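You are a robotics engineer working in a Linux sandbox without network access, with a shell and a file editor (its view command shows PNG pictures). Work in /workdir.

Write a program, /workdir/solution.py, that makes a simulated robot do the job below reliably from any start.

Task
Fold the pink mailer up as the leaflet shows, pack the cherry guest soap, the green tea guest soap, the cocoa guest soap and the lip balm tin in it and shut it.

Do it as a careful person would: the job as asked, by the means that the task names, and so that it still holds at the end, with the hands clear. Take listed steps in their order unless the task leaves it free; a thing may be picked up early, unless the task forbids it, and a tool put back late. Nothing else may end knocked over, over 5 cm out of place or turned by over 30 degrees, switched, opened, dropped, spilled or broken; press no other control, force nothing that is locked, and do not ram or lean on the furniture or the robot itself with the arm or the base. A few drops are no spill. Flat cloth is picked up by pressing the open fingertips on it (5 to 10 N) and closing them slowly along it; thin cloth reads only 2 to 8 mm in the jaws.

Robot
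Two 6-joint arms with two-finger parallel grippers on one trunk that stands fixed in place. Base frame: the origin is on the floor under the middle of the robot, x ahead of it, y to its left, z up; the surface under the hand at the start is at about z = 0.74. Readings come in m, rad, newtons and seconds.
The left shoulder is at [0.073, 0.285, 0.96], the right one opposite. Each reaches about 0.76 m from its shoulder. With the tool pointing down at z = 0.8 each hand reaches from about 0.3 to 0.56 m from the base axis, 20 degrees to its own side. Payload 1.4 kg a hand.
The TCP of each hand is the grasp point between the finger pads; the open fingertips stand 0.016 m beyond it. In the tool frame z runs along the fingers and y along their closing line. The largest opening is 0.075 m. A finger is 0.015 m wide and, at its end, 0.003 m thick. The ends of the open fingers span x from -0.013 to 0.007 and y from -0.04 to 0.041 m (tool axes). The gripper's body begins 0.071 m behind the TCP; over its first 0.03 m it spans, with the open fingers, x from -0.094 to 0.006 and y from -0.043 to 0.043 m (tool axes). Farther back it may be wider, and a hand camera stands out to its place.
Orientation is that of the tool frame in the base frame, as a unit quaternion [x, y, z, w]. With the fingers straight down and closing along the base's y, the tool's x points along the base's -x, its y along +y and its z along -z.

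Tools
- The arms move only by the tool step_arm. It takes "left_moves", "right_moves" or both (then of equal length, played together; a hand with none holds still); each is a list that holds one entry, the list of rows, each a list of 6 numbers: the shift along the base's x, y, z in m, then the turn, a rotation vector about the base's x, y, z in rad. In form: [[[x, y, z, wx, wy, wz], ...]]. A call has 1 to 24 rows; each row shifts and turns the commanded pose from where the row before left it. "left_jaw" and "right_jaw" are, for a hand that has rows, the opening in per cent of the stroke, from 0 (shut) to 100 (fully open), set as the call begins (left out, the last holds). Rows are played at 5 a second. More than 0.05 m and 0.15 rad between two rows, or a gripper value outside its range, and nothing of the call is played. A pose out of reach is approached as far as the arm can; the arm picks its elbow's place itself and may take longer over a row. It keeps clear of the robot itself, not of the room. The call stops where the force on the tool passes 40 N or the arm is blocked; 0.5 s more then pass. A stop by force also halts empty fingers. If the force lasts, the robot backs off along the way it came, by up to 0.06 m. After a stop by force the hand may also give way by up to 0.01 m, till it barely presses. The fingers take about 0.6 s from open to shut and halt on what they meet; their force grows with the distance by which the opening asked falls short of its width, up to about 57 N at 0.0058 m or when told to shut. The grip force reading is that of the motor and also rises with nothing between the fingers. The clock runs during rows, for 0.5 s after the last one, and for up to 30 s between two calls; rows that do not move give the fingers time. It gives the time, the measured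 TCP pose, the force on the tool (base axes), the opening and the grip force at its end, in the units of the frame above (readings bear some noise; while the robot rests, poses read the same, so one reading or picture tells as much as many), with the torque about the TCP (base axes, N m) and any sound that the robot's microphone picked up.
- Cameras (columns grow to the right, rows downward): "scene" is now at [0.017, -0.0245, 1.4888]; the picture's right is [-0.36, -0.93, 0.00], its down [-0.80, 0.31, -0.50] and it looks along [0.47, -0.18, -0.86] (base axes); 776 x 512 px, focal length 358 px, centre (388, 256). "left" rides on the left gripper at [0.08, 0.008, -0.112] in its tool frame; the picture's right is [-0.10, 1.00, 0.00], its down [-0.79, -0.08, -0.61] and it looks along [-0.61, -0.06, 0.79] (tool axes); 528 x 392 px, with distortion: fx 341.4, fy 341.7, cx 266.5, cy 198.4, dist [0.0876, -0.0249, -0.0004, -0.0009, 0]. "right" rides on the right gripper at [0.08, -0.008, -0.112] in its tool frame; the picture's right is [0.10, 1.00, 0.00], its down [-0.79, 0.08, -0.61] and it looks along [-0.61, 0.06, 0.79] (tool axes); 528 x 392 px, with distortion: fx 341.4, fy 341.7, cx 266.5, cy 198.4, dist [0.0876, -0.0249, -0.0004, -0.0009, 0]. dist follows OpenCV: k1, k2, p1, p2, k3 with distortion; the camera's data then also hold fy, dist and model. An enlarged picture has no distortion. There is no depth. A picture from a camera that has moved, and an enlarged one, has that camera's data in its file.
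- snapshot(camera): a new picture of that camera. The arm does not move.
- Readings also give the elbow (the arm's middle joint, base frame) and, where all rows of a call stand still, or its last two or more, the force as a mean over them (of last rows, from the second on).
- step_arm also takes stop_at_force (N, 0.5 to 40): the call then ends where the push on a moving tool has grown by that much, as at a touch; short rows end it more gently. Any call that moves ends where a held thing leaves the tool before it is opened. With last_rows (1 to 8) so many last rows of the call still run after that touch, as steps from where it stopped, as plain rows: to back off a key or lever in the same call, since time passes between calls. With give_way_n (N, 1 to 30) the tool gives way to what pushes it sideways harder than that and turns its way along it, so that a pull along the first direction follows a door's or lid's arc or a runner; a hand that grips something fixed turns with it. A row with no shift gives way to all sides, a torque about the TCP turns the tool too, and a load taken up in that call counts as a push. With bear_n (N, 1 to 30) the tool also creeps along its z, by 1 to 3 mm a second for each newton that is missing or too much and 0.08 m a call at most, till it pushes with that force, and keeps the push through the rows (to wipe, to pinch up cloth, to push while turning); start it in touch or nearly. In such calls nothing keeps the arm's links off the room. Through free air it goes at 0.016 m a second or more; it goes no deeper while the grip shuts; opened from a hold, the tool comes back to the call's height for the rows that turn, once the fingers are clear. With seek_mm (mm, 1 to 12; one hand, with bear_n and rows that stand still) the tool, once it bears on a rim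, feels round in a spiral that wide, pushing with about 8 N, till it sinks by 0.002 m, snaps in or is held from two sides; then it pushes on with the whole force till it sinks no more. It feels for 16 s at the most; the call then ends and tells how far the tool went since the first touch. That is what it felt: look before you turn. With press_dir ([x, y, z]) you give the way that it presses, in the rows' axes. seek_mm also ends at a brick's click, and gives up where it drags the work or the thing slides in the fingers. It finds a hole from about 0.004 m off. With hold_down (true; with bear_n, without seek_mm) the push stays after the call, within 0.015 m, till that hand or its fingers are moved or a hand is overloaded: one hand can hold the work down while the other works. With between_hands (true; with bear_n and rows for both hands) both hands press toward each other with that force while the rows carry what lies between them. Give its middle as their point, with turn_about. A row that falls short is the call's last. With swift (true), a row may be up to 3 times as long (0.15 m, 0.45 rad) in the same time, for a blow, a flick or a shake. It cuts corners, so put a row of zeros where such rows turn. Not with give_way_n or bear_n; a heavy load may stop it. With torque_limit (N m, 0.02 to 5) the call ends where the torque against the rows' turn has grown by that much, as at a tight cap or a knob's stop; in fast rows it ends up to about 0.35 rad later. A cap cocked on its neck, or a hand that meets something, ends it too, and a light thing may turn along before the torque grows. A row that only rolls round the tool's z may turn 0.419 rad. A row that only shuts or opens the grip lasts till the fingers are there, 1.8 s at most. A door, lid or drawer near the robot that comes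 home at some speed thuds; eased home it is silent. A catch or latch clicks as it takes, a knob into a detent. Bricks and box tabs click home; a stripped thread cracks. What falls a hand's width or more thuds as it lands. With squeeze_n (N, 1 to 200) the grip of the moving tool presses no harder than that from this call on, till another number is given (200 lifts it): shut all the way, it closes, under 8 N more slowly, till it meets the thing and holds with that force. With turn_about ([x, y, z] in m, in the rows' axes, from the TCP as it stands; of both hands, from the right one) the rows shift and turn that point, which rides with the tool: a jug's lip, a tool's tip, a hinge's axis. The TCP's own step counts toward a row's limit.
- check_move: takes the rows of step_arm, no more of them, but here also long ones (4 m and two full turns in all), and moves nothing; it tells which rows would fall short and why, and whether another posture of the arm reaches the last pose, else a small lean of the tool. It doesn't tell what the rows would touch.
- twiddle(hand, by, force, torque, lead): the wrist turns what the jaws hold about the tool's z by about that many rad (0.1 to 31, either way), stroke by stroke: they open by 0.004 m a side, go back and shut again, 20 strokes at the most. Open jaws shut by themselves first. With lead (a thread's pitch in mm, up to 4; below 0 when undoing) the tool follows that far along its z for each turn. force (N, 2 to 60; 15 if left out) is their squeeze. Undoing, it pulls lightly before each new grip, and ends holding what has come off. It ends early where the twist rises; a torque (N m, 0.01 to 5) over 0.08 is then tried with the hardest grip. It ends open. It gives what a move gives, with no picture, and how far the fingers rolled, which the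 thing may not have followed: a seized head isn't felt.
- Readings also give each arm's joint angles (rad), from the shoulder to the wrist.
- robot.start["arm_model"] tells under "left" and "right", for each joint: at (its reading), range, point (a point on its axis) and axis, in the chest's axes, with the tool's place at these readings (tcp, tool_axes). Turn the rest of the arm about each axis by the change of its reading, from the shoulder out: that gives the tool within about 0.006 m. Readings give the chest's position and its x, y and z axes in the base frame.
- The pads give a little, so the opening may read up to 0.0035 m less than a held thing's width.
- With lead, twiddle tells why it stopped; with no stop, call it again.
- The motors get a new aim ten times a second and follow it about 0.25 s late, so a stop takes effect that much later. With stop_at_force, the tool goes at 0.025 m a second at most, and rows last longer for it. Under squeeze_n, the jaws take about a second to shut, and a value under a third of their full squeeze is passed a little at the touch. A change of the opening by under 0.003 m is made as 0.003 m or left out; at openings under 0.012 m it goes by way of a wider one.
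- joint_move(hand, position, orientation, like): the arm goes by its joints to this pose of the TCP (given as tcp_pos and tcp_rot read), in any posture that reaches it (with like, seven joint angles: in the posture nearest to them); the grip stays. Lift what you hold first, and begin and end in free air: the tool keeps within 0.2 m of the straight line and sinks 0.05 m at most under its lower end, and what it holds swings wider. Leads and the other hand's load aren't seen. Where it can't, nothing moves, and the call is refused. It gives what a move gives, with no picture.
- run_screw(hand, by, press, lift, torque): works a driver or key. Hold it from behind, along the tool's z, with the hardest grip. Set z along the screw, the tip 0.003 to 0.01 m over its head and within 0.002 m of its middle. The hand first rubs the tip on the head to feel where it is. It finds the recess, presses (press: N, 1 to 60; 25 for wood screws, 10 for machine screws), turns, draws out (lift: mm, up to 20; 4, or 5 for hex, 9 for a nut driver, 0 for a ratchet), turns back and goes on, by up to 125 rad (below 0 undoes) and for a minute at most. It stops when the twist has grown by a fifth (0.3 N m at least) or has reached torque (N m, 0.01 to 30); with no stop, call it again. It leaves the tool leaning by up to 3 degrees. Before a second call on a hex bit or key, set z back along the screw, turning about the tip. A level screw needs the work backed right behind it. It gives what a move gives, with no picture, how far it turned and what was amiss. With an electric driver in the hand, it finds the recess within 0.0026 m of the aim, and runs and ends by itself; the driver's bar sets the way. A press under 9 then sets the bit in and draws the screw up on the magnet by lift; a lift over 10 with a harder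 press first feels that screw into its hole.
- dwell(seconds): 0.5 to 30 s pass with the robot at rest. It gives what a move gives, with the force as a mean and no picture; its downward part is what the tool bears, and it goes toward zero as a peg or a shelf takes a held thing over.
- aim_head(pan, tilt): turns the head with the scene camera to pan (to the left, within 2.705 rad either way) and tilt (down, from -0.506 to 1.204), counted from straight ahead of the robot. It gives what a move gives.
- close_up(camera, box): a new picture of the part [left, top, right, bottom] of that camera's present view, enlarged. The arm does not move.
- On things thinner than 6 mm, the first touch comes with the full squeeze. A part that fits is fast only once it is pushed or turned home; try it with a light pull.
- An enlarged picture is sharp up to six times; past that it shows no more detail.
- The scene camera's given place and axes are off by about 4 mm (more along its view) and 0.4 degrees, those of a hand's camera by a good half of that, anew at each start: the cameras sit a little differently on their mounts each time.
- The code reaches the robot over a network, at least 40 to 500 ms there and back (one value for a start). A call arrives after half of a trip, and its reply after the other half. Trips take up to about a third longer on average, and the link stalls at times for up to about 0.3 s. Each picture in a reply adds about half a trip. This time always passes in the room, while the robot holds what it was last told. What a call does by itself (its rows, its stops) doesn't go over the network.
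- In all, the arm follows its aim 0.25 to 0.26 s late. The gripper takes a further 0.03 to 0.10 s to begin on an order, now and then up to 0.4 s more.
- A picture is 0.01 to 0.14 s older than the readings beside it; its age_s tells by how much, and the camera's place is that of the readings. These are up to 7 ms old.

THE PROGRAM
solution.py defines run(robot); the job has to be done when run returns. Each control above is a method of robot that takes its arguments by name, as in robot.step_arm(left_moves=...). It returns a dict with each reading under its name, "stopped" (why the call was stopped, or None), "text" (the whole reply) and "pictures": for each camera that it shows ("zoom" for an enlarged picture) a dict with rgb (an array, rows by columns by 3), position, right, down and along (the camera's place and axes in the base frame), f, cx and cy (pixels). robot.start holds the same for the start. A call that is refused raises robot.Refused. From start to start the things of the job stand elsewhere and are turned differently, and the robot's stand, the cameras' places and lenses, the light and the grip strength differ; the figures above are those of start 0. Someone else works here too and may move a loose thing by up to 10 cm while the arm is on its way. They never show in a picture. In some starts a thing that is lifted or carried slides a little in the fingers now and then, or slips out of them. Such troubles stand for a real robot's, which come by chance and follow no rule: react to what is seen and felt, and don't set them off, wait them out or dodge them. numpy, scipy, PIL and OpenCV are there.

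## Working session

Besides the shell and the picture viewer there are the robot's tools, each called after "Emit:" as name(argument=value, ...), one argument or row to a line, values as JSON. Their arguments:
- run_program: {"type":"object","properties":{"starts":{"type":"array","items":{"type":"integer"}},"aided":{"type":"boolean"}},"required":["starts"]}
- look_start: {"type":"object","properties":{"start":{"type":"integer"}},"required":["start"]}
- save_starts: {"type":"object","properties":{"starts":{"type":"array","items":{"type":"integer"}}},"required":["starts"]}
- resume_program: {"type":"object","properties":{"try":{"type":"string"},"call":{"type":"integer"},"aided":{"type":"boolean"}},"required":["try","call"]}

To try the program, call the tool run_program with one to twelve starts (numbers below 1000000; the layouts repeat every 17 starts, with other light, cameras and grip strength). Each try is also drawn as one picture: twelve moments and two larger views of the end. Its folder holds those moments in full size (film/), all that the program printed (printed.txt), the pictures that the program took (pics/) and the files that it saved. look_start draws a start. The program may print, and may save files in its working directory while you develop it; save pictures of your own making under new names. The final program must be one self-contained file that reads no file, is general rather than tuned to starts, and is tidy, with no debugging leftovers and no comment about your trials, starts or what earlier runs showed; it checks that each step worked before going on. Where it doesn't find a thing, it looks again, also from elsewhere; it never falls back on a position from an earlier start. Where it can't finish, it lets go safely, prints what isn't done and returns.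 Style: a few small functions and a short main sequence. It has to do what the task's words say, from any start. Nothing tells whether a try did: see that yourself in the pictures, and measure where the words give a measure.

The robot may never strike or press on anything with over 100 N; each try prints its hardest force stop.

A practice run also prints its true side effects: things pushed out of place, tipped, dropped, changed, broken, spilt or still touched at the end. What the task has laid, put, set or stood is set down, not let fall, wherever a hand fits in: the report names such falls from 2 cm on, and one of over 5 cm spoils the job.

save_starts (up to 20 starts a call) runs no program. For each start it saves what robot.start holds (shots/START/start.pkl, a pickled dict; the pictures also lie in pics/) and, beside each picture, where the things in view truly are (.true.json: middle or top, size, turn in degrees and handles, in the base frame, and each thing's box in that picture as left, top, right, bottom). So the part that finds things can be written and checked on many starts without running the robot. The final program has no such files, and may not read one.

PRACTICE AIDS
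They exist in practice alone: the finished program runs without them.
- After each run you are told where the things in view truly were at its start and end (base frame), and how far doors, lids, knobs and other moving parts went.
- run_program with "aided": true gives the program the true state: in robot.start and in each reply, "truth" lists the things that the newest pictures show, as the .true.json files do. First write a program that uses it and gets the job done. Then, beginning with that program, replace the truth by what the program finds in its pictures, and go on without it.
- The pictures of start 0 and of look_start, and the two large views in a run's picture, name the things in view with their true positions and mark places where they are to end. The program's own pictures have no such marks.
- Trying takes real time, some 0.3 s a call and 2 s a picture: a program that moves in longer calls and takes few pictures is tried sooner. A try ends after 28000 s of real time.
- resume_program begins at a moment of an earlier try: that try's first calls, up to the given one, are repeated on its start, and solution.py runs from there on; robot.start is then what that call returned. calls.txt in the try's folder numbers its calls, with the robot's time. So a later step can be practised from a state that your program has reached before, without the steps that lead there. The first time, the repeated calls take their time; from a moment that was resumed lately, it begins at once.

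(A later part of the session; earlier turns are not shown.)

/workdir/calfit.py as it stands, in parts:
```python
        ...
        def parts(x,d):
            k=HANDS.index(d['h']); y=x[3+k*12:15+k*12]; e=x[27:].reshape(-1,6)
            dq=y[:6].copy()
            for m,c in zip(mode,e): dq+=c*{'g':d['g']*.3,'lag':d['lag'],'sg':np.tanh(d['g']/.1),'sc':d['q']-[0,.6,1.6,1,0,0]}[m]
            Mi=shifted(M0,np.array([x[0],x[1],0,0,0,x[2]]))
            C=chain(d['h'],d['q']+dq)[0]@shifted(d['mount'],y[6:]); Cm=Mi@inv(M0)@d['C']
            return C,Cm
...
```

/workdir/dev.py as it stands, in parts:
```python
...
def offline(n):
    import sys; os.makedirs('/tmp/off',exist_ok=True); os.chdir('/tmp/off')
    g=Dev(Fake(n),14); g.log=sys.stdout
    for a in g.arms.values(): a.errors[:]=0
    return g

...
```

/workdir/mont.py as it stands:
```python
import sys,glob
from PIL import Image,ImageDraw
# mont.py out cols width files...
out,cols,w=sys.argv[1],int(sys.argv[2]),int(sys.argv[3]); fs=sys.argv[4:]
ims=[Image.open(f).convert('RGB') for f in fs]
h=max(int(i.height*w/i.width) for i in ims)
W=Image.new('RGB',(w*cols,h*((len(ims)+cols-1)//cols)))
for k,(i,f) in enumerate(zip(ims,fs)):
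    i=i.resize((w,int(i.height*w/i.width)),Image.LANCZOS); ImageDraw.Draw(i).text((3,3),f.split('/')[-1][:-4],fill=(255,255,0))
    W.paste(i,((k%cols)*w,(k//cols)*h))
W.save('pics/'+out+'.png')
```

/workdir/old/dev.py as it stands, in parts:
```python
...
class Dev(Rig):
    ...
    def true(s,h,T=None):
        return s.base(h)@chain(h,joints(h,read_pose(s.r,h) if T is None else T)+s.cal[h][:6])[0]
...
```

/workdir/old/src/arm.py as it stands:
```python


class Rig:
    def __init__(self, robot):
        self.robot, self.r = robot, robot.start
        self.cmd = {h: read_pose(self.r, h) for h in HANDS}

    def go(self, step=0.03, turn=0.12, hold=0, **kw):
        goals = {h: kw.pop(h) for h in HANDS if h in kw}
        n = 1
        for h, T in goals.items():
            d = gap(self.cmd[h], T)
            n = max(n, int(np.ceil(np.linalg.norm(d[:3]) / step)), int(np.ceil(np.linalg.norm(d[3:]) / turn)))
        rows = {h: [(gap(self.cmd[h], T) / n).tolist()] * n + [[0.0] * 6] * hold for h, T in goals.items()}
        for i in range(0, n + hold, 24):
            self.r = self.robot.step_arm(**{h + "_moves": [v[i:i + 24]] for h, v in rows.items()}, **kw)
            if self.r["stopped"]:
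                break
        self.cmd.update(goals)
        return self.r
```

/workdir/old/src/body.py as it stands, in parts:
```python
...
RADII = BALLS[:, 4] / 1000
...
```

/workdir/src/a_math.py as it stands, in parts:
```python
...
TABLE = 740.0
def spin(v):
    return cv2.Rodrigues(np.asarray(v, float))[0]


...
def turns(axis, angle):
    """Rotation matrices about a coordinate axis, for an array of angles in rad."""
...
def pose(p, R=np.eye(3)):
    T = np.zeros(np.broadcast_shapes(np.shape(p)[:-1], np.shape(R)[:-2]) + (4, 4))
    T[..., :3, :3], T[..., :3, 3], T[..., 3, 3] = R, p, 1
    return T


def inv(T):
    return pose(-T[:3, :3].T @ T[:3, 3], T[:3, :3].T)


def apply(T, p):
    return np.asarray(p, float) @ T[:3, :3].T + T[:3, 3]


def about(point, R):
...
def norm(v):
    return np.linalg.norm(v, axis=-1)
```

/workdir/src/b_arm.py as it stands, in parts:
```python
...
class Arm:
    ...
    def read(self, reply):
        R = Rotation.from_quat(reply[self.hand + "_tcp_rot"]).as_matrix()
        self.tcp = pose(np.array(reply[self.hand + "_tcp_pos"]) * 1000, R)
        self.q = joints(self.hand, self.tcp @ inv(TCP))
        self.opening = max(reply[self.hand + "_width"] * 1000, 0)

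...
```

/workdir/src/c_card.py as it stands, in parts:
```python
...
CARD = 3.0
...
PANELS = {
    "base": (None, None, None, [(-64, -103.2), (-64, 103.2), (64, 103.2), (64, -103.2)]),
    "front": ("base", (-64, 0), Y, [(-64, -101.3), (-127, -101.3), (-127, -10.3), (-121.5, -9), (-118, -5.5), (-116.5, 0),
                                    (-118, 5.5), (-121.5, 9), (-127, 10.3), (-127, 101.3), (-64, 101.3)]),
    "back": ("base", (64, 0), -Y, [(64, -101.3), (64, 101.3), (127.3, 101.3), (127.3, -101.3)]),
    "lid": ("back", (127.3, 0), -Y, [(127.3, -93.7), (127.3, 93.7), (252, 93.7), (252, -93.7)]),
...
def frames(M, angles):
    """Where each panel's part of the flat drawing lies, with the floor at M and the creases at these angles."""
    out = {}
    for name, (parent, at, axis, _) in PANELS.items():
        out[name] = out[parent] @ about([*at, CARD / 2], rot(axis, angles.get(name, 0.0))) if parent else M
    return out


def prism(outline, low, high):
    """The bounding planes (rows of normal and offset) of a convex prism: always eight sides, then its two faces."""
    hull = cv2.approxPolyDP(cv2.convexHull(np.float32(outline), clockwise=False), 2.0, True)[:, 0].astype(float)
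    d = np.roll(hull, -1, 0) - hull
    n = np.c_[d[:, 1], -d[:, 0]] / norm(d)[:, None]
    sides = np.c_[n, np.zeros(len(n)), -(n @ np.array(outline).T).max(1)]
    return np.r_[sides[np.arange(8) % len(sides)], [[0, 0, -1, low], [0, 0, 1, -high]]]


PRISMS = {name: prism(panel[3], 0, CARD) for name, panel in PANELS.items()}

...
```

```bash
cd /workdir && python3 topview.py 0 1 2 3 4 5 6 7 8 9 10 11 12 13 14 15 16; cat topview.py; python3 -c "
import pickle,numpy as np
np.set_printoptions(precision=3,suppress=True,linewidth=200)
for n in (14,1):
    c=pickle.load(open(f'cal_{n}.pkl','rb'))
    for k,v in c.items(): print(n,k,np.array(v) if not isinstance(v,dict) else v.keys())
for n in range(17):
    s=pickle.load(open(f'shots/{n}/start.pkl','rb')); c=s['pictures']['scene']
    print(n,np.array(c['position']),np.array(c['along']),c['f'],c['rgb'].shape,c.get('dist'),s.get('head pan, tilt'))
print(s.keys()); print(c.keys()); print(s['pictures']['left'].keys())
"
```

```text
import pickle,sys,cv2,numpy as np
def top(n,res=3.0):
    st=pickle.load(open(f'/workdir/shots/{n}/start.pkl','rb')); c=st['pictures']['scene']
    xs=np.arange(1000,50,-res); ys=np.arange(600,-700,-res)
    P=np.stack([*np.meshgrid(xs,ys,indexing='ij'),np.full((len(xs),len(ys)),740.)],-1)-np.array(c['position'])*1e3
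    q=P@np.array([c['right'],c['down'],c['along']]).T
    uv=(q[...,:2]/np.maximum(q[...,2:],1)*c['f']+[c['cx'],c['cy']]).astype(np.float32)
    im=cv2.remap(np.ascontiguousarray(c['rgb'][...,::-1]),uv[...,0],uv[...,1],cv2.INTER_LINEAR)
    for x in (190,400,600,800): cv2.line(im,(0,int((1000-x)/res)),(12,int((1000-x)/res)),(0,255,255),1)
    cv2.line(im,(0,int(810/res)),(im.shape[1],int(810/res)),(0,255,255),1)
    cv2.putText(im,str(n),(15,25),0,.8,(0,255,0),2)
    return im
ns=list(map(int,sys.argv[1:])); ims=[top(n) for n in ns]
while len(ims)%4: ims.append(ims[0]*0)
cv2.imwrite('pics/m.png',np.vstack([np.hstack(ims[i:i+4]) for i in range(0,len(ims),4)]))
14 left [-0.008 -0.     0.004  0.018 -0.014  0.027 -0.003 -0.001  0.002  0.    -0.002  0.     0.003  0.001 -0.005  0.007 -0.009]
14 right [ 0.027 -0.006  0.021 -0.058  0.067  0.049  0.001 -0.002 -0.005  0.002  0.002  0.001 -0.006 -0.001  0.001 -0.001 -0.005]
1 left [ 0.012 -0.002  0.009  0.003  0.029  0.001  0.001 -0.001 -0.003 -0.005  0.001  0.001  0.002  0.001 -0.003  0.002 -0.008]
1 right [-0.008 -0.009  0.001 -0.061 -0.009 -0.03  -0.002 -0.002  0.004 -0.    -0.001  0.001 -0.017  0.004  0.002 -0.01   0.006]
0 [ 0.017 -0.025  1.489] [ 0.47  -0.183 -0.864] 357.5 (512, 776, 3) None [-0.372, 1.042]
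1 [ 0.094 -0.03   2.167] [ 0.325  0.08  -0.942] 703.4 (512, 776, 3) None None
2 [ 0.014 -0.001  1.482] [ 0.403 -0.007 -0.915] 323.9 (512, 776, 3) None [-0.017, 1.157]
3 [-0.027 -0.976  1.739] [ 0.374  0.629 -0.682] 702.2 (512, 776, 3) None None
4 [ 0.199 -1.378  2.014] [ 0.07   0.753 -0.654] 703.4 (512, 776, 3) None None
5 [-0.138 -1.001  1.117] [ 0.478  0.842 -0.251] 703.4 (512, 776, 3) None None
6 [ 0.459 -0.832  1.594] [ 0.028  0.657 -0.753] 541.9 (512, 776, 3) None None
7 [ 0.015 -0.001  1.483] [ 0.421 -0.005 -0.907] 400.9 (512, 776, 3) None [-0.012, 1.136]
8 [ 0.114 -0.291  1.871] [ 0.203  0.242 -0.949] 402.4 (512, 776, 3) None None
9 [ 0.244 -0.652  1.642] [ 0.228  0.551 -0.802] 481.6 (512, 776, 3) None None
10 [ 0.022 -0.016  1.492] [ 0.526 -0.122 -0.842] 376.5 (512, 776, 3) None [-0.227, 1.0]
11 [0.169 0.282 1.854] [ 0.216 -0.135 -0.967] 566.9 (512, 776, 3) None None
12 [-0.615 -0.726  1.407] [ 0.753  0.524 -0.398] 703.4 (512, 776, 3) None None
13 [ 0.024 -0.348  2.179] [ 0.236  0.171 -0.957] 577.5 (512, 776, 3) None None
14 [-0.035 -0.81   1.075] [ 0.498  0.829 -0.254] 703.4 (512, 776, 3) None None
15 [0.272 0.202 1.849] [ 0.143 -0.125 -0.982] 553.0 (512, 776, 3) None None
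16 [0.25  0.259 1.867] [ 0.283 -0.25  -0.926] 609.5 (512, 776, 3) None None
dict_keys(['stopped', 'text', 'clock', 'left_tcp_pos', 'left_tcp_rot', 'left_force', 'left_moment', 'left_width', 'left_finger_force', 'left_joint angles', 'left_elbow', 'right_tcp_pos', 'right_tcp_rot', 'right_force', 'right_moment', 'right_width', 'right_finger_force', 'right_joint angles', 'right_elbow', 'chest position', 'chest axes', 'pictures', 'arm_model'])
dict_keys(['position', 'right', 'down', 'along', 'f', 'cx', 'cy', 'age_s', 'rgb'])
dict_keys(['position', 'right', 'down', 'along', 'f', 'cx', 'cy', 'fy', 'dist', 'model', 'age_s', 'rgb'])
```

View /workdir/pics/m.png

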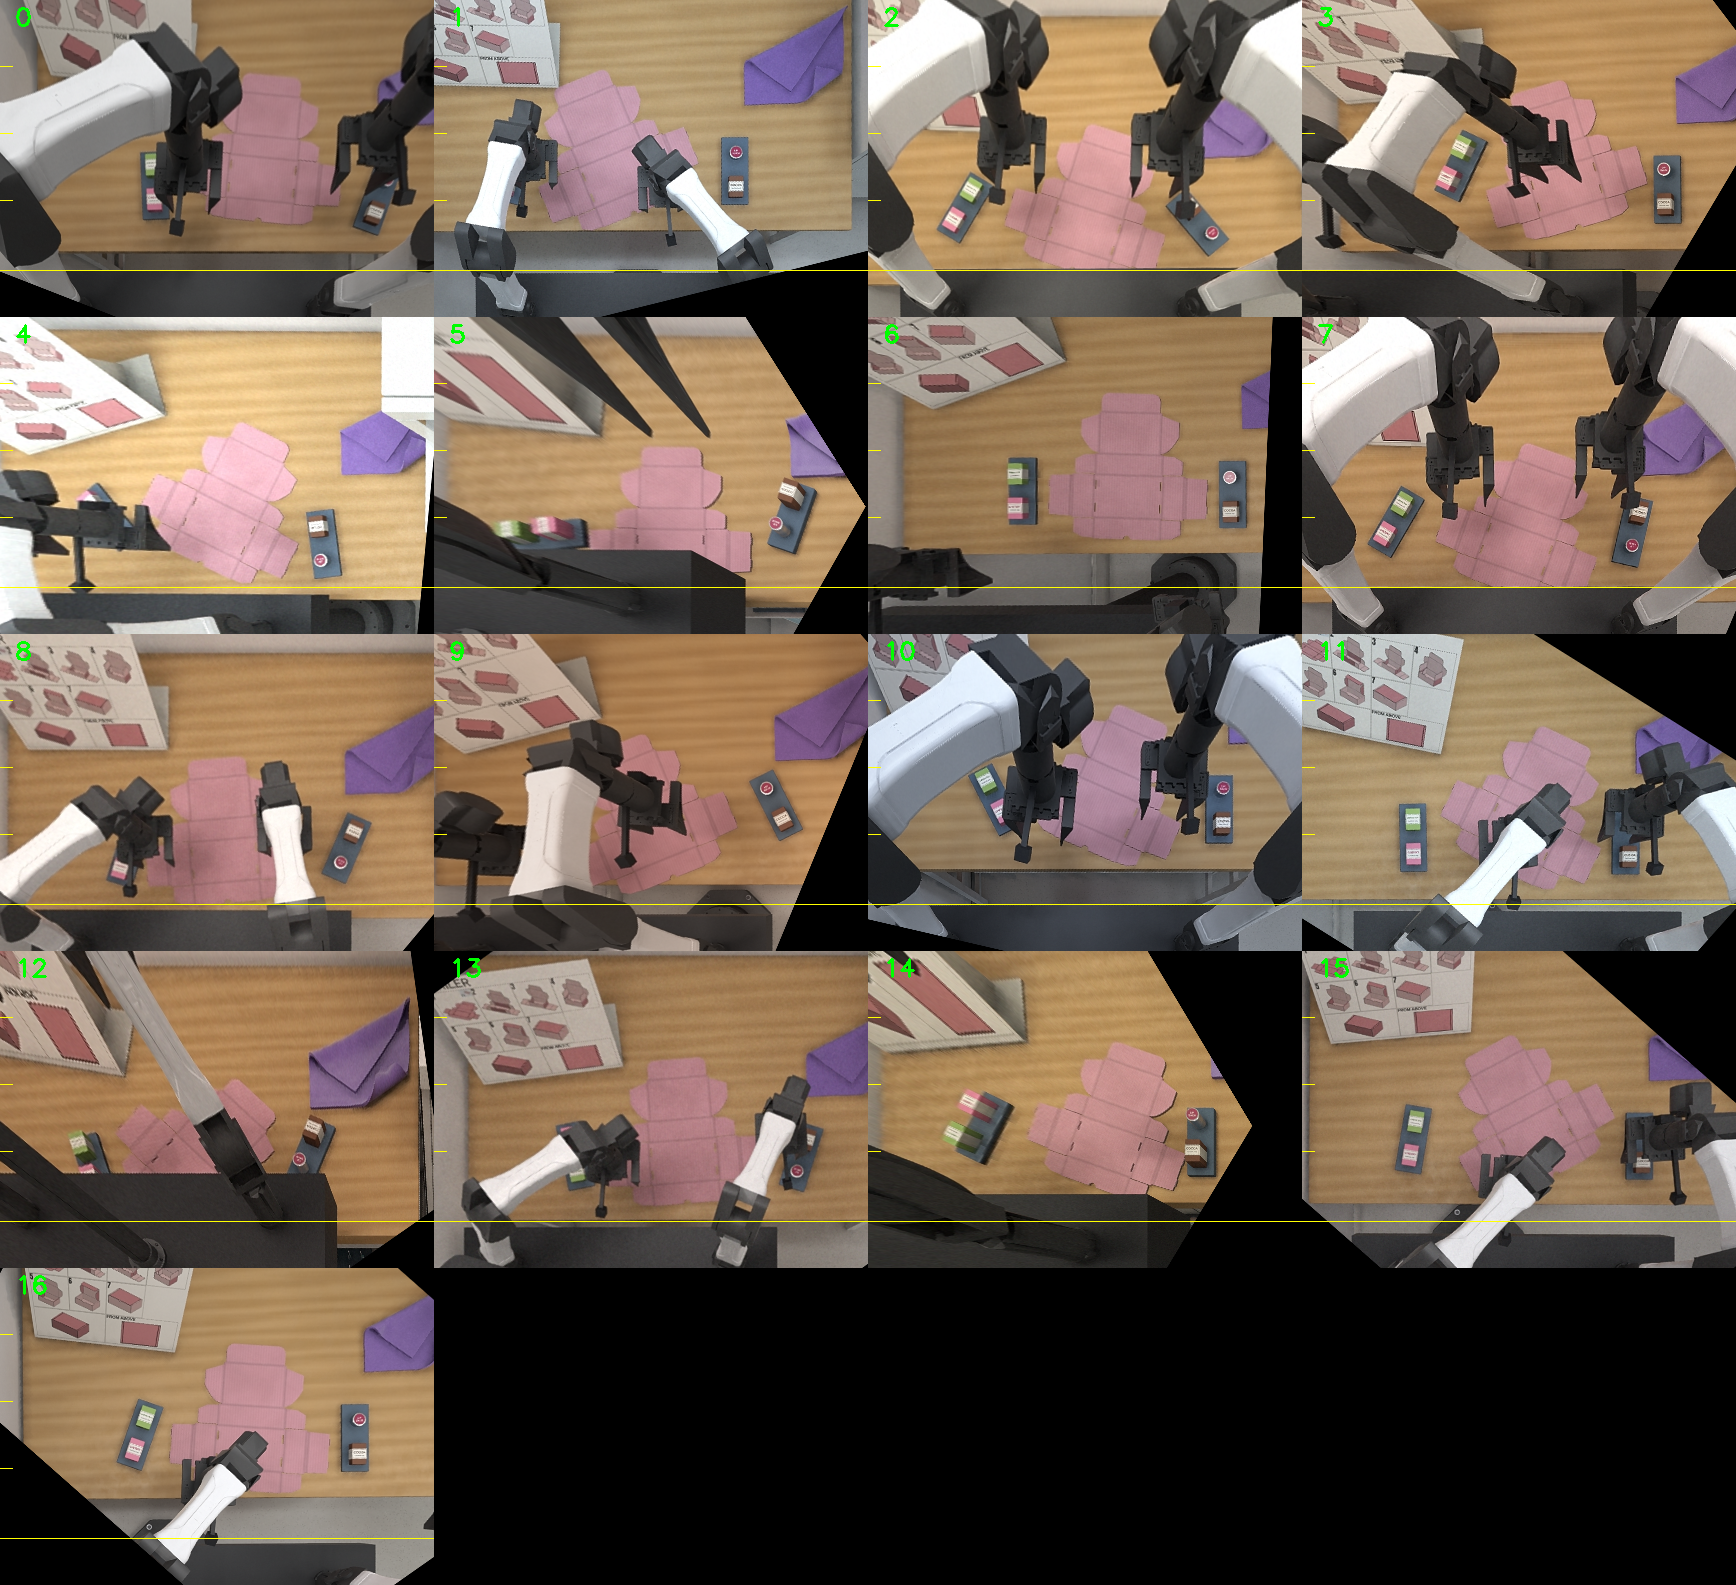

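```bash
cd /workdir && python3 mont.py m 2 760 $(ls runs/101_start14/pics/*zoom*.png runs/116_start14/pics/*zoom*.png runs/118_start14/pics/*zoom*.png | grep -v /000_ | sed -n '1p;2p;3p;8p'); ls runs/118_start14 runs/118_start14/pics | head -60; cat runs/118_start14/pics/*zoom*.json | head -c 600; tail -3 runs/118_start14/calls.txt | cut -c1-200; ls runs | head -20
```

```text
runs/118_start14:
calls.txt
film
film.png
log.txt
pics
printed.txt
solution.py
states.pkl

runs/118_start14/pics:
385_zoom.json
385_zoom.png
392_zoom.json
392_zoom.png
395_zoom.json
395_zoom.png
399_zoom.json
399_zoom.png
404_zoom.json
404_zoom.png
407_zoom.json
407_zoom.png
{"position": [-0.0347, -0.8098, 1.0752], "right": [0.857, -0.5153, 0.0], "down": [-0.1307, -0.2174, -0.9673], "along": [0.4985, 0.829, -0.2537], "f": 1169.2, "cx": 415.4, "cy": 292.6, "age_s": 0.03}{"position": [-0.0347, -0.8098, 1.0752], "right": [0.857, -0.5153, 0.0], "down": [-0.1307, -0.2174, -0.9673], "along": [0.4985, 0.829, -0.2537], "f": 1385.1, "cx": 421.5, "cy": 269.8, "age_s": 0.04}{"position": [-0.0347, -0.8098, 1.0752], "right": [0.857, -0.5153, 0.0], "down": [-0.1307, -0.2174, -0.9673], "along": [0.4985, 0.829, -0.2537], "f": 1385.1, "cx": 421.5, "cy": 269.8, "age_s": 0.023}{"pos338 571.1 s step_arm
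339 572.7 s step_arm
340 572.9 s close_up
002_start1
003_start1
004_start14
005_start1
005_start14
006_start14
007_start14
008_start14
009_start14
010_start14
011_start14
012_start14
013_start14
014_start14
015_start14
016_start14
017_start14
018_start14
019_start14
020_start14
```

View /workdir/pics/m.png

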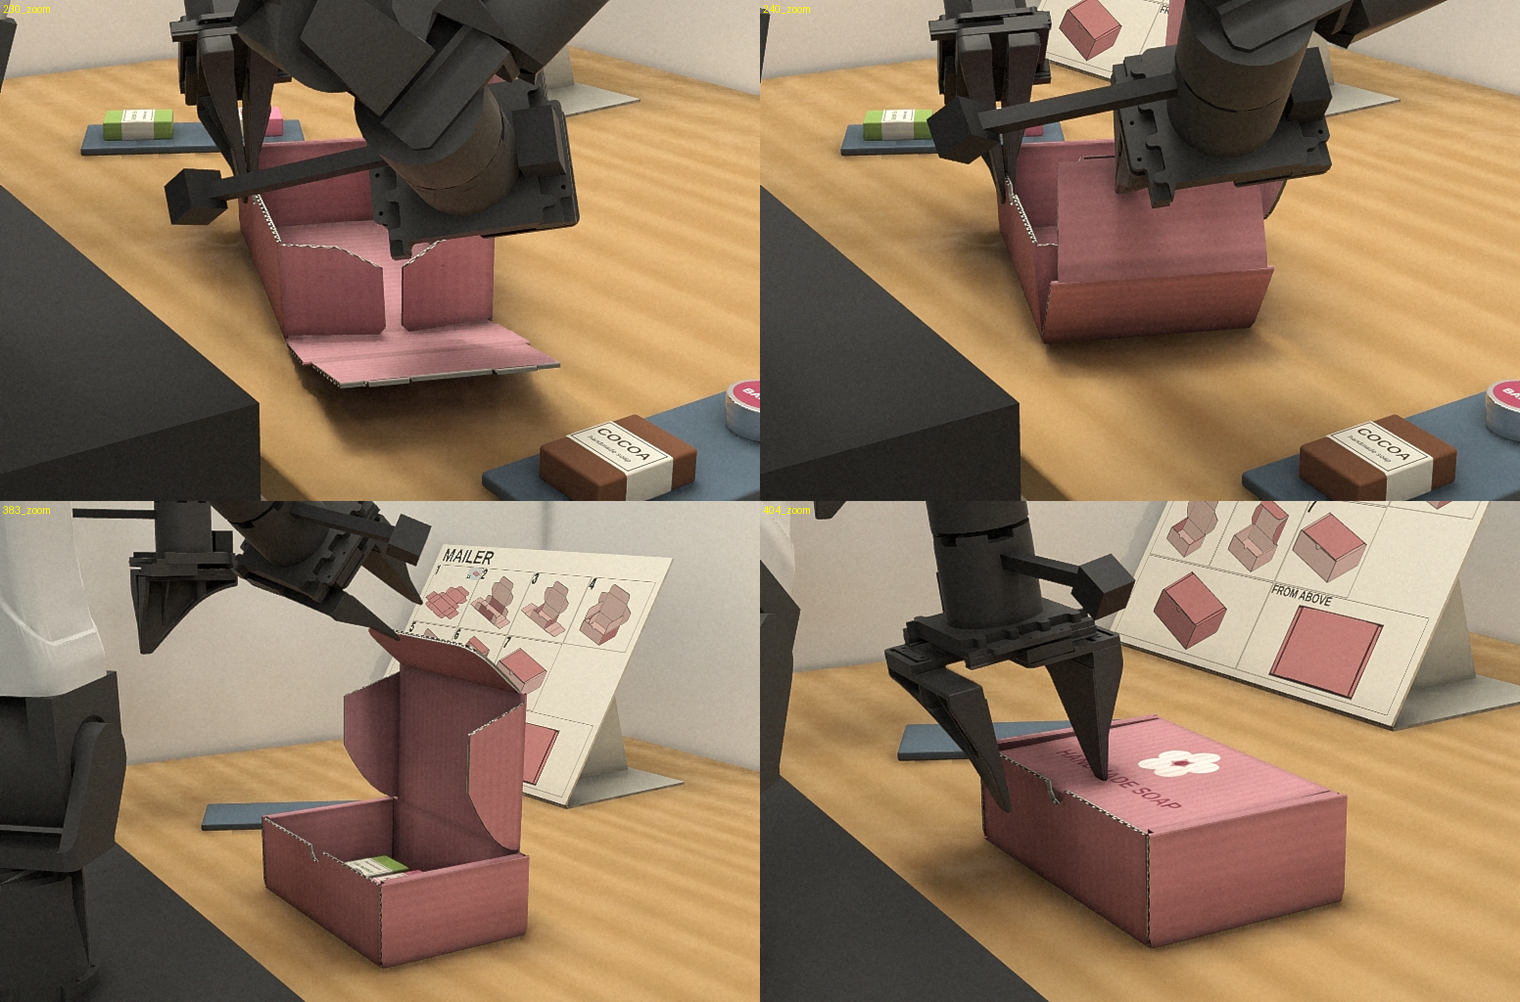

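```bash
cd /workdir
cat > t.py <<'E'
exec(open('/workdir/dev.py').read())
import json
np.set_printoptions(precision=2,suppress=True,linewidth=220)
for n in range(17):
    s=pickle.load(open(f'/workdir/shots/{n}/start.pkl','rb')); tr=json.load(open(f'/workdir/shots/{n}/pics/000_scene.true.json')); tr=tr if isinstance(tr,list) else tr['things']
    o=f'{n:2d} '
    for cam in ('scene','left','right'):
        rgb=np.float32(s['pictures'][cam]['rgb']); L=np.log(cv2.GaussianBlur(rgb,(0,0),.8)+10); a=L[...,0]-L[...,1]; b=L[...,2]-L[...,1]
        w=(a>.08)&(a<.55)&(b<-.2); p=(a+b>.25)&(a+b<.75)&(a>b+.1)&(L[...,0]>4.5); g=(abs(a)<.15)&(abs(b)<.2)&(L[...,1]>4.9)
        f=lambda m:f'{np.median(a[m]):.2f},{np.median(b[m]):5.2f},{np.median(rgb[...,0][m]):3.0f}' if m.sum()>300 else ' '*14
        o+=f'| w {f(w)} p {f(p)} '
    print(o)
E
python3 t.py
```

```text
 0 | w 0.21,-0.34,145 p 0.29, 0.05,166 | w 0.19,-0.34,153 p 0.27, 0.04,179 | w 0.20,-0.33,165 p 0.28, 0.04,181 
 1 | w 0.14,-0.28,171 p 0.23, 0.10,187 | w 0.18,-0.32,177 p 0.27, 0.06,197 | w 0.19,-0.29,167 p 0.28, 0.08,183 
 2 | w 0.22,-0.39,195 p 0.30,-0.00,207 | w 0.21,-0.38,207 p 0.29, 0.01,210 | w 0.21,-0.37,222 p 0.29, 0.02,237 
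 3 | w 0.24,-0.39,178 p 0.33, 0.00,194 | w 0.22,-0.37,186 p 0.31, 0.01,208 | w 0.20,-0.35,182 p 0.28, 0.03,203 
 4 | w 0.16,-0.32,224 p 0.25, 0.06,237 | w 0.20,-0.32,205 p 0.28, 0.05,224 | w 0.20,-0.30,225 p 0.28, 0.08,229 
 5 | w 0.20,-0.33,188 p 0.29, 0.05,199 | w 0.19,-0.30,212 p 0.27, 0.08,217 | w 0.17,-0.29,190 p 0.25, 0.08,220 
 6 | w 0.21,-0.35,154 p 0.30, 0.05,171 | w 0.21,-0.36,160 p 0.29, 0.02,189 | w 0.21,-0.34,211 p 0.29, 0.05,239 
 7 | w 0.24,-0.36,169 p 0.33, 0.03,179 | w 0.23,-0.35,200 p 0.31, 0.04,209 | w 0.24,-0.34,192 p 0.32, 0.05,215 
 8 | w 0.25,-0.37,172 p 0.34, 0.02,179 | w 0.23,-0.35,220 p 0.32, 0.04,223 | w 0.20,-0.35,189 p 0.29, 0.03,194 
 9 | w 0.29,-0.40,167 p 0.37,-0.00,168 | w 0.29,-0.38,211 p 0.37, 0.01,227 | w 0.28,-0.41,185 p 0.37,-0.02,205 
10 | w 0.16,-0.26,148 p 0.24, 0.13,159 | w 0.18,-0.28,160 p 0.27, 0.10,181 | w 0.17,-0.26,164 p 0.26, 0.12,175 
11 | w 0.14,-0.28,165 p 0.23, 0.10,180 | w 0.19,-0.29,180 p 0.27, 0.09,200 | w 0.19,-0.32,163 p 0.28, 0.06,189 
12 | w 0.28,-0.39,165 p 0.37, 0.00,164 | w 0.24,-0.38,185 p 0.32, 0.01,199 | w 0.26,-0.38,184 p 0.35, 0.00,192 
13 | w 0.24,-0.35,155 p 0.33, 0.04,171 | w 0.20,-0.32,194 p 0.28, 0.06,212 | w 0.20,-0.35,180 p 0.28, 0.04,197 
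14 | w 0.23,-0.41,173 p 0.31,-0.02,187 | w 0.21,-0.40,163 p 0.29,-0.02,183 | w 0.23,-0.43,157 p 0.31,-0.03,164 
15 | w 0.21,-0.32,157 p 0.30, 0.06,174 | w 0.22,-0.35,189 p 0.31, 0.02,207 | w 0.20,-0.31,195 p 0.28, 0.08,217 
16 | w 0.20,-0.34,169 p 0.29, 0.05,192 | w 0.20,-0.36,171 p 0.28, 0.02,199 | w 0.17,-0.34,198 p 0.24, 0.05,229 
```

```bash
cd /workdir && python3 - <<'E'
import re
s=open('src/c_card.py').read()
old=s[s.index('def prism('):s.index('PRISMS =')]
new='''def hull(outline, tolerance):
    return cv2.approxPolyDP(cv2.convexHull(np.float32(outline), clockwise=False), tolerance, True)[:, 0].astype(float)


def prism(outline, low, high, tolerance=2.0):
    """The bounding planes (rows of normal and offset) of a convex prism: at least eight sides, then its two faces."""
    corners = hull(outline, tolerance)
    d = np.roll(corners, -1, 0) - corners
    n = np.c_[d[:, 1], -d[:, 0]] / norm(d)[:, None]
    sides = np.c_[n, np.zeros(len(n)), -(n @ np.array(outline).T).max(1)]
    return np.r_[sides[np.arange(max(len(n), 8)) % len(n)], [[0, 0, -1, low], [0, 0, 1, -high]]]


'''
s=s.replace(old,new); open('src/c_card.py','w').write(s)
s=open('src/a_math.py').read()
s=s.replace('''def apply(T, p):
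    return np.asarray(p, float) @ T[:3, :3].T + T[:3, 3]
''','''def apply(T, p):
    shift = T[..., None, :3, 3] if T.ndim > 2 else T[:3, 3]
    return np.asarray(p, float) @ np.swapaxes(T[..., :3, :3], -1, -2) + shift
''')
s+='''

def unit(v):
    return v / np.maximum(norm(v), 1e-9)[..., None]


def nudge(x):
    """The pose for a shift and a rotation vector."""
    return pose(x[:3], spin(x[3:6]))


def slide(x, y, degrees):
    """Poses for shifts along the table and turns about the vertical."""
    return pose(np.stack(np.broadcast_arrays(x, y, 0.0), -1), turns(2, np.radians(degrees)))


def grid(*axes):
    return np.stack(np.meshgrid(*axes, indexing="ij"), -1).reshape(-1, len(axes))
'''
open('src/a_math.py','w').write(s)
E
cat > src/d_eye.py <<'E'


class Shape:
    """A thing made of flat convex parts: their planes, which of these show its colour, and points along their edges."""

    def __init__(self, outlines, height, creases=None):
        self.planes, self.coloured, rows = [], [], []
        for k, outline in enumerate(outlines):
            planes = prism(outline, 0, height, 0.2)
            folds = [(abs(planes @ [*at, 0, 1]) < 2) & (abs(planes[:, :3] @ axis) < 0.01)
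                     for at, axis in creases[k]] if creases else [True]
            self.planes.append(planes)
            self.coloured.append(np.any(folds, 0) | (planes[:, 2] != 0))
            corners = hull(outline, 0.2)
            for a, b in zip(corners, np.roll(corners, -1, 0)):
                count = int(norm(b - a) / (7 if creases else 3)) + 1
                rows += [(k, *a + (b - a) * (i + 0.5) / count, z, *unit(b - a), 0) for i in range(count) for z in (0, height)]
        rows = np.array(rows)
        self.owner, self.points, self.tangents = rows[:, 0].astype(int), rows[:, 1:4], rows[:, 4:]

    def edges(self, parts):
        R = parts[self.owner, :3, :3]
        return np.einsum("nij,nj->ni", R, self.points) + parts[self.owner, :3, 3], np.einsum("nij,nj->ni", R, self.tangents)

    def cast(self, parts, rays):
        """For rays from the origin: how many times their length they go to meet the thing, and whether it shows its colour."""
        depth, coloured = np.full(len(rays), np.inf), np.zeros(len(rays), bool)
        for planes, faces, T in zip(self.planes, self.coloured, parts):
            planes = np.float32(planes @ inv(T))
            slope = planes[:, :3] @ np.float32(rays.T) + 1e-9
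            t = -planes[:, 3:] / slope
            entry = np.where(slope < 0, t, 0)
            near = entry.max(0)
            hit = (near < np.where(slope > 0, t, np.inf).min(0)) & (near < depth)
            depth[hit], coloured[hit] = near[hit], faces[entry[:, hit].argmax(0)]
        return depth, coloured


MAILER = Shape([panel[3] for panel in PANELS.values()], CARD,
               [[(at, axis) for other, (parent, at, axis, _) in PANELS.items() if parent and name in (other, parent)]
                for name in PANELS])


def panels(M, angles):
    return np.array(list(frames(M, angles).values()))


def ramp(x, low, high):
    return np.clip((x - low) / (high - low), 0, 1)


def camera_pose(picture):
    u, _, vt = np.linalg.svd(np.array([picture["right"], picture["down"], picture["along"]], float).T)
    return pose(np.array(picture["position"]) * 1000, u @ vt)


class View:
    """A picture without distortion, its camera's place C, its colours, and where the robot is not in the way."""

    def __init__(self, picture, C, balls):
        self.C, self.f, self.centre = C, picture["f"], np.array([picture["cx"], picture["cy"]])
        logs = np.log(cv2.GaussianBlur(np.float32(picture["rgb"]), (0, 0), 0.8) + 10)
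        red, blue = logs[..., 0] - logs[..., 1], logs[..., 2] - logs[..., 1]
        wood = (red > 0.08) & (red < 0.45) & (blue < -0.2) & (red + blue > -0.3)
        usual = np.median(np.r_[np.c_[red[wood], blue[wood], logs[..., 1][wood]][::17], [(0.21, -0.35, 5)]], 0)
        self.red, self.blue, self.light = red - float(usual[0] - 0.21), blue - float(usual[1] + 0.35), logs[..., 1] - float(usual[2])
        self.pink = ramp(self.red + self.blue, -0.05, 0.29) * ramp(self.red - self.blue, -0.05, 0.05)
        self.wood = np.float32((abs(self.red - 0.23) < 0.12) & (self.blue < -0.23) & (abs(self.red + self.blue + 0.14) < 0.13))
        dark = np.uint8((self.light < -0.45) & (self.red < 0.16) & (self.red + self.blue < 0.15))
        size = int(4 * self.f * C[2, 2] / (TABLE - C[2, 3])) + 3
        hidden = cv2.morphologyEx(dark, cv2.MORPH_OPEN, np.ones((size, size)))
        for centre, radius in zip(apply(inv(C), balls[:, :3]), balls[:, 3]):
            if centre[2] > radius + 0.5 * norm(centre[:2]):
                cv2.circle(hidden, np.int32(self.pixels(centre)), int(self.f * radius * norm(centre) / centre[2] ** 2), 1, -1)
        self.clear = np.float32(1 - cv2.dilate(hidden, np.ones((7, 7))))

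    def pixels(self, points):
        return points[..., :2] / np.maximum(points[..., 2:], 1) * self.f + self.centre

    def sample(self, image, points):
        """The image's values where these points (rows by columns, in the camera's frame) show; zero outside."""
        return cv2.remap(image, np.float32(self.pixels(points) - 0.5), None, cv2.INTER_LINEAR)

    def match(self, shape, image, parts, reach):
        """Looks for the edges of the thing's colour near where they should be, with the parts given in the camera's frame.
        Returns the edge points found, the planes of sight through their finds, and how many should have been seen."""
        points, along = shape.edges(parts)
        seen = np.flatnonzero(self.sample(self.clear, points[None])[0] > 0.99)
        across = unit(np.cross(points[seen], along[seen]))
        (near, left), (far, right) = (shape.cast(parts, points[seen] + s * across) for s in (-0.4, 0.4))
        keep = (left != right) & (np.minimum(near, far) > 1 - 5 / norm(points[seen]))
        seen, across = seen[keep], (across * np.where(left, 1, -1)[:, None])[keep]
        if len(seen) < 10:
            return seen[:0], across[:0], 0
        s = np.arange(-30, 31) * max(reach / 20, 0.5 * np.median(points[seen, 2]) / self.f, 0.3)
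        line = points[seen, None] + across[:, None] * s[:, None]
        values, clear, s = self.sample(image, line), self.sample(self.clear, line) > 0.99, s[3:-3]
        fall = (values[:, :-6] - values[:, 6:]) * (clear[:, :-6] & clear[:, 6:])
        best = np.argmax(fall * np.exp(-0.5 * (s / reach) ** 2), 1)
        peak = fall[np.arange(len(best)), best]
        weight = np.maximum(fall - 0.5 * peak[:, None], 1e-9) * (abs(np.arange(len(s)) - best[:, None]) < 6)
        offset = weight @ s / weight.sum(1)
        good = (peak > 0.4) & (abs(offset) < 2 * reach)
        sight = unit(np.cross(points[seen] + across * offset[:, None], along[seen]))
        return seen[good], sight[good], len(seen)


def fit(shape, views, images, place, spread, reaches):
    """The numbers x for which the thing's parts, at place(x), lie on the edges in the pictures; x is expected within spread.
    Also returns the covariance of x, how many edge points fit, and their share of those that should be seen."""
    x, spread = np.zeros(len(spread)), np.array(spread, float)
    for reach in reaches:
        found = [view.match(shape, image, inv(view.C) @ place(x), reach) for view, image in zip(views, images)]

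        def misfit(x):
            points = shape.edges(place(x))[0]
            return np.concatenate([(apply(inv(view.C), points[k]) * sight).sum(1) for view, (k, sight, _) in zip(views, found)])

        r, step = misfit(x), 0 * x
        J = np.array([(misfit(x + d) - r) / d.sum() for d in np.diag(spread / 1000)]).T
        for softness in (2, 1, 0.5, 0.35, 0.3):
            weighted = J.T / (1 + ((r + J @ step) / (reach * softness)) ** 2) / reach ** 2
            covariance = np.linalg.inv(weighted @ J + np.diag(spread ** -2))
            step = -covariance @ (weighted @ r + x / spread ** 2)
        x += step
    count = (abs(r + J @ step) < 1.5).sum()
    return x, covariance, count, count / max(sum(f[2] for f in found), 1)


def seek(score, M, reach, turn, step, turn_step):
    """The place along the table near M with the best score, by grids that grow finer."""
    for _ in range(3):
        shifts = np.arange(-(reach // step), reach // step + 1) * step
        places = M @ slide(*grid(shifts, shifts, np.arange(-(turn // turn_step), turn // turn_step + 1) * turn_step).T)
        scores = np.concatenate([score(np.float32(places[i:i + 2000])) for i in range(0, len(places), 2000)])
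        M, reach, turn, step, turn_step = places[scores.argmax()], step, min(turn, turn_step), step / 2.5, turn_step / 2.5
    return M, scores.max()


def seek_mailer(views, M, angles, reach, turn):
    """The place near M where the mailer covers what is pink and leaves the wood around it bare."""
    marks = []
    for view in views:
        rays = apply(inv(view.C) @ M, grid(np.arange(-190, 380, 22), np.arange(-286, 287, 22), [0]))
        depth = MAILER.cast(inv(view.C) @ panels(M, angles), rays)[0]
        marks.append((apply(inv(M) @ view.C, rays * np.minimum(depth, 1)[:, None]), np.where(depth < 2, 1, -1),
                      (np.float32(view.pink > 0.7) * (view.red < 0.5) - view.wood) * view.clear))
    return seek(lambda places: sum(view.sample(image, apply(inv(view.C) @ places, points)) @ signs
                                   for view, (points, signs, image) in zip(views, marks)), M, reach, turn, 25, 10)
E
cat > vis.py <<'E'
def draw(view,rgb,shape,parts,color=(0,255,0),im=None):
    im=np.ascontiguousarray(rgb[...,::-1]).copy() if im is None else im
    im[view.clear<.5]=(im[view.clear<.5]*.6+[60,0,0]).astype('u1')
    P=inv(view.C)@parts; pts,al=shape.edges(P); ac=unit(np.cross(pts,al))
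    (n,l),(f,r)=(shape.cast(P,pts+s*ac) for s in (-.4,.4)); k=(l!=r)&(np.minimum(n,f)>1-5/norm(pts))
    for p in view.pixels(pts[k]): cv2.circle(im,tuple(np.int32(np.clip((p-.5)*8,-9999,29999))),8,color,-1,cv2.LINE_AA,3)
    return im
def sheet(ims,cols,w,name='m'):
    h=int(w*.68); T=[]
    for im in ims:
        k=min(w/im.shape[1],h/im.shape[0]); r=cv2.resize(im,None,fx=k,fy=k,interpolation=cv2.INTER_AREA); t=np.zeros((h,w,3),'u1'); t[:r.shape[0],:r.shape[1]]=r[:h,:w]; T.append(t)
    while len(T)%cols: T.append(T[0]*0)
    cv2.imwrite(f'/workdir/pics/{name}.png',np.vstack([np.hstack(T[i:i+cols]) for i in range(0,len(T),cols)]))
def xyy(M): return np.array([M[0,3],M[1,3],np.degrees(np.arctan2(M[1,0],M[0,0]))])
E
cat > t.py <<'E'
exec(open('/workdir/dev.py').read()); exec(open('/workdir/vis.py').read())
ims=[]
for n in range(17):
    g=offline(n); p=g.robot.start['pictures']['scene']; t0=time.time()
    balls=np.concatenate([np.c_[a.balls(a.q,75),RADII] for a in g.arms.values()])
    v=View(p,camera_pose(p),balls); t1=time.time()
    M,sc=seek_mailer([v],pose([400,-50,TABLE]),{},200,60); t2=time.time()
    x,cov,cnt,sh=fit(MAILER,[v],[v.pink],lambda x:panels(M@slide(*x),{}),[20,20,8],(16,8,4,3)); M2=M@slide(*x); t3=time.time()
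    print(n,xyy(M)-xyy(g.M),int(sc),xyy(M2)-xyy(g.M),cnt,f'{sh:.2f} t {t1-t0:.2f} {t2-t1:.2f} {t3-t2:.2f}')
    ims.append(draw(v,p['rgb'],MAILER,panels(M2,{})))
sheet([ims[i] for i in (0,2,5,9,12,15)],3,600)
E
python3 t.py
```

```text
0 [ 2.4 -0.1  0. ] 447 [-0.4 -2.   0.4] 164 0.64 t 0.01 0.14 0.02
1 [15.4 -0.8  1.2] 438 [14.5  1.   0.1] 200 0.63 t 0.01 0.10 0.02
2 [ 8.3 -7.1  0.4] 418 [ 3.  -5.7  0.6] 152 0.58 t 0.01 0.10 0.02
3 [10.7  6.3  0. ] 450 [6.9 0.9 0.6] 171 0.55 t 0.01 0.09 0.02
4 [18.   5.3 -0.4] 578 [12.9  2.9 -0.2] 239 0.66 t 0.01 0.10 0.02
5 [10.  7.  0.] 444 [ 1.2  3.3 -0.7] 163 0.72 t 0.01 0.09 0.02
6 [-1.   6.   0.4] 633 [-3.3  4.4  0.1] 331 0.67 t 0.01 0.09 0.03
7 [ 7.2 -6.   0. ] 433 [ 2.  -6.3  0.4] 155 0.60 t 0.01 0.09 0.02
8 [ 18.6 -36.2   7.4] 373 [ 4.2 -8.6 -0.3] 115 0.44 t 0.01 0.16 0.02
9 [ 4.6  4.2 -0.4] 347 [2.4 3.9 0. ] 163 0.67 t 0.01 0.09 0.02
10 [ 6.  -5.3  0. ] 301 [-1.1  0.7  0.4] 143 0.76 t 0.01 0.11 0.02
11 [ 15.3 -11.7  -1. ] 442 [ 11.2 -10.5  -0.9] 133 0.35 t 0.01 0.09 0.02
12 [14.5  1.8 -0.6] 287 [ 5.2 -2.4  0.3] 130 0.63 t 0.01 0.10 0.02
13 [ 2.3 11.   0. ] 447 [-4.2  9.9  0.6] 139 0.48 t 0.01 0.10 0.02
14 [ 5.7 -6.9 -1. ] 550 [ -1.8 -11.8  -0.5] 153 0.45 t 0.01 0.09 0.02
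15 [-3.2 -5.5  0.4] 525 [-6.1 -7.7 -0. ] 289 0.65 t 0.01 0.12 0.02
16 [ 19.  -11.7   1.6] 516 [16.1 -8.7  0.2] 250 0.76 t 0.01 0.09 0.02
```

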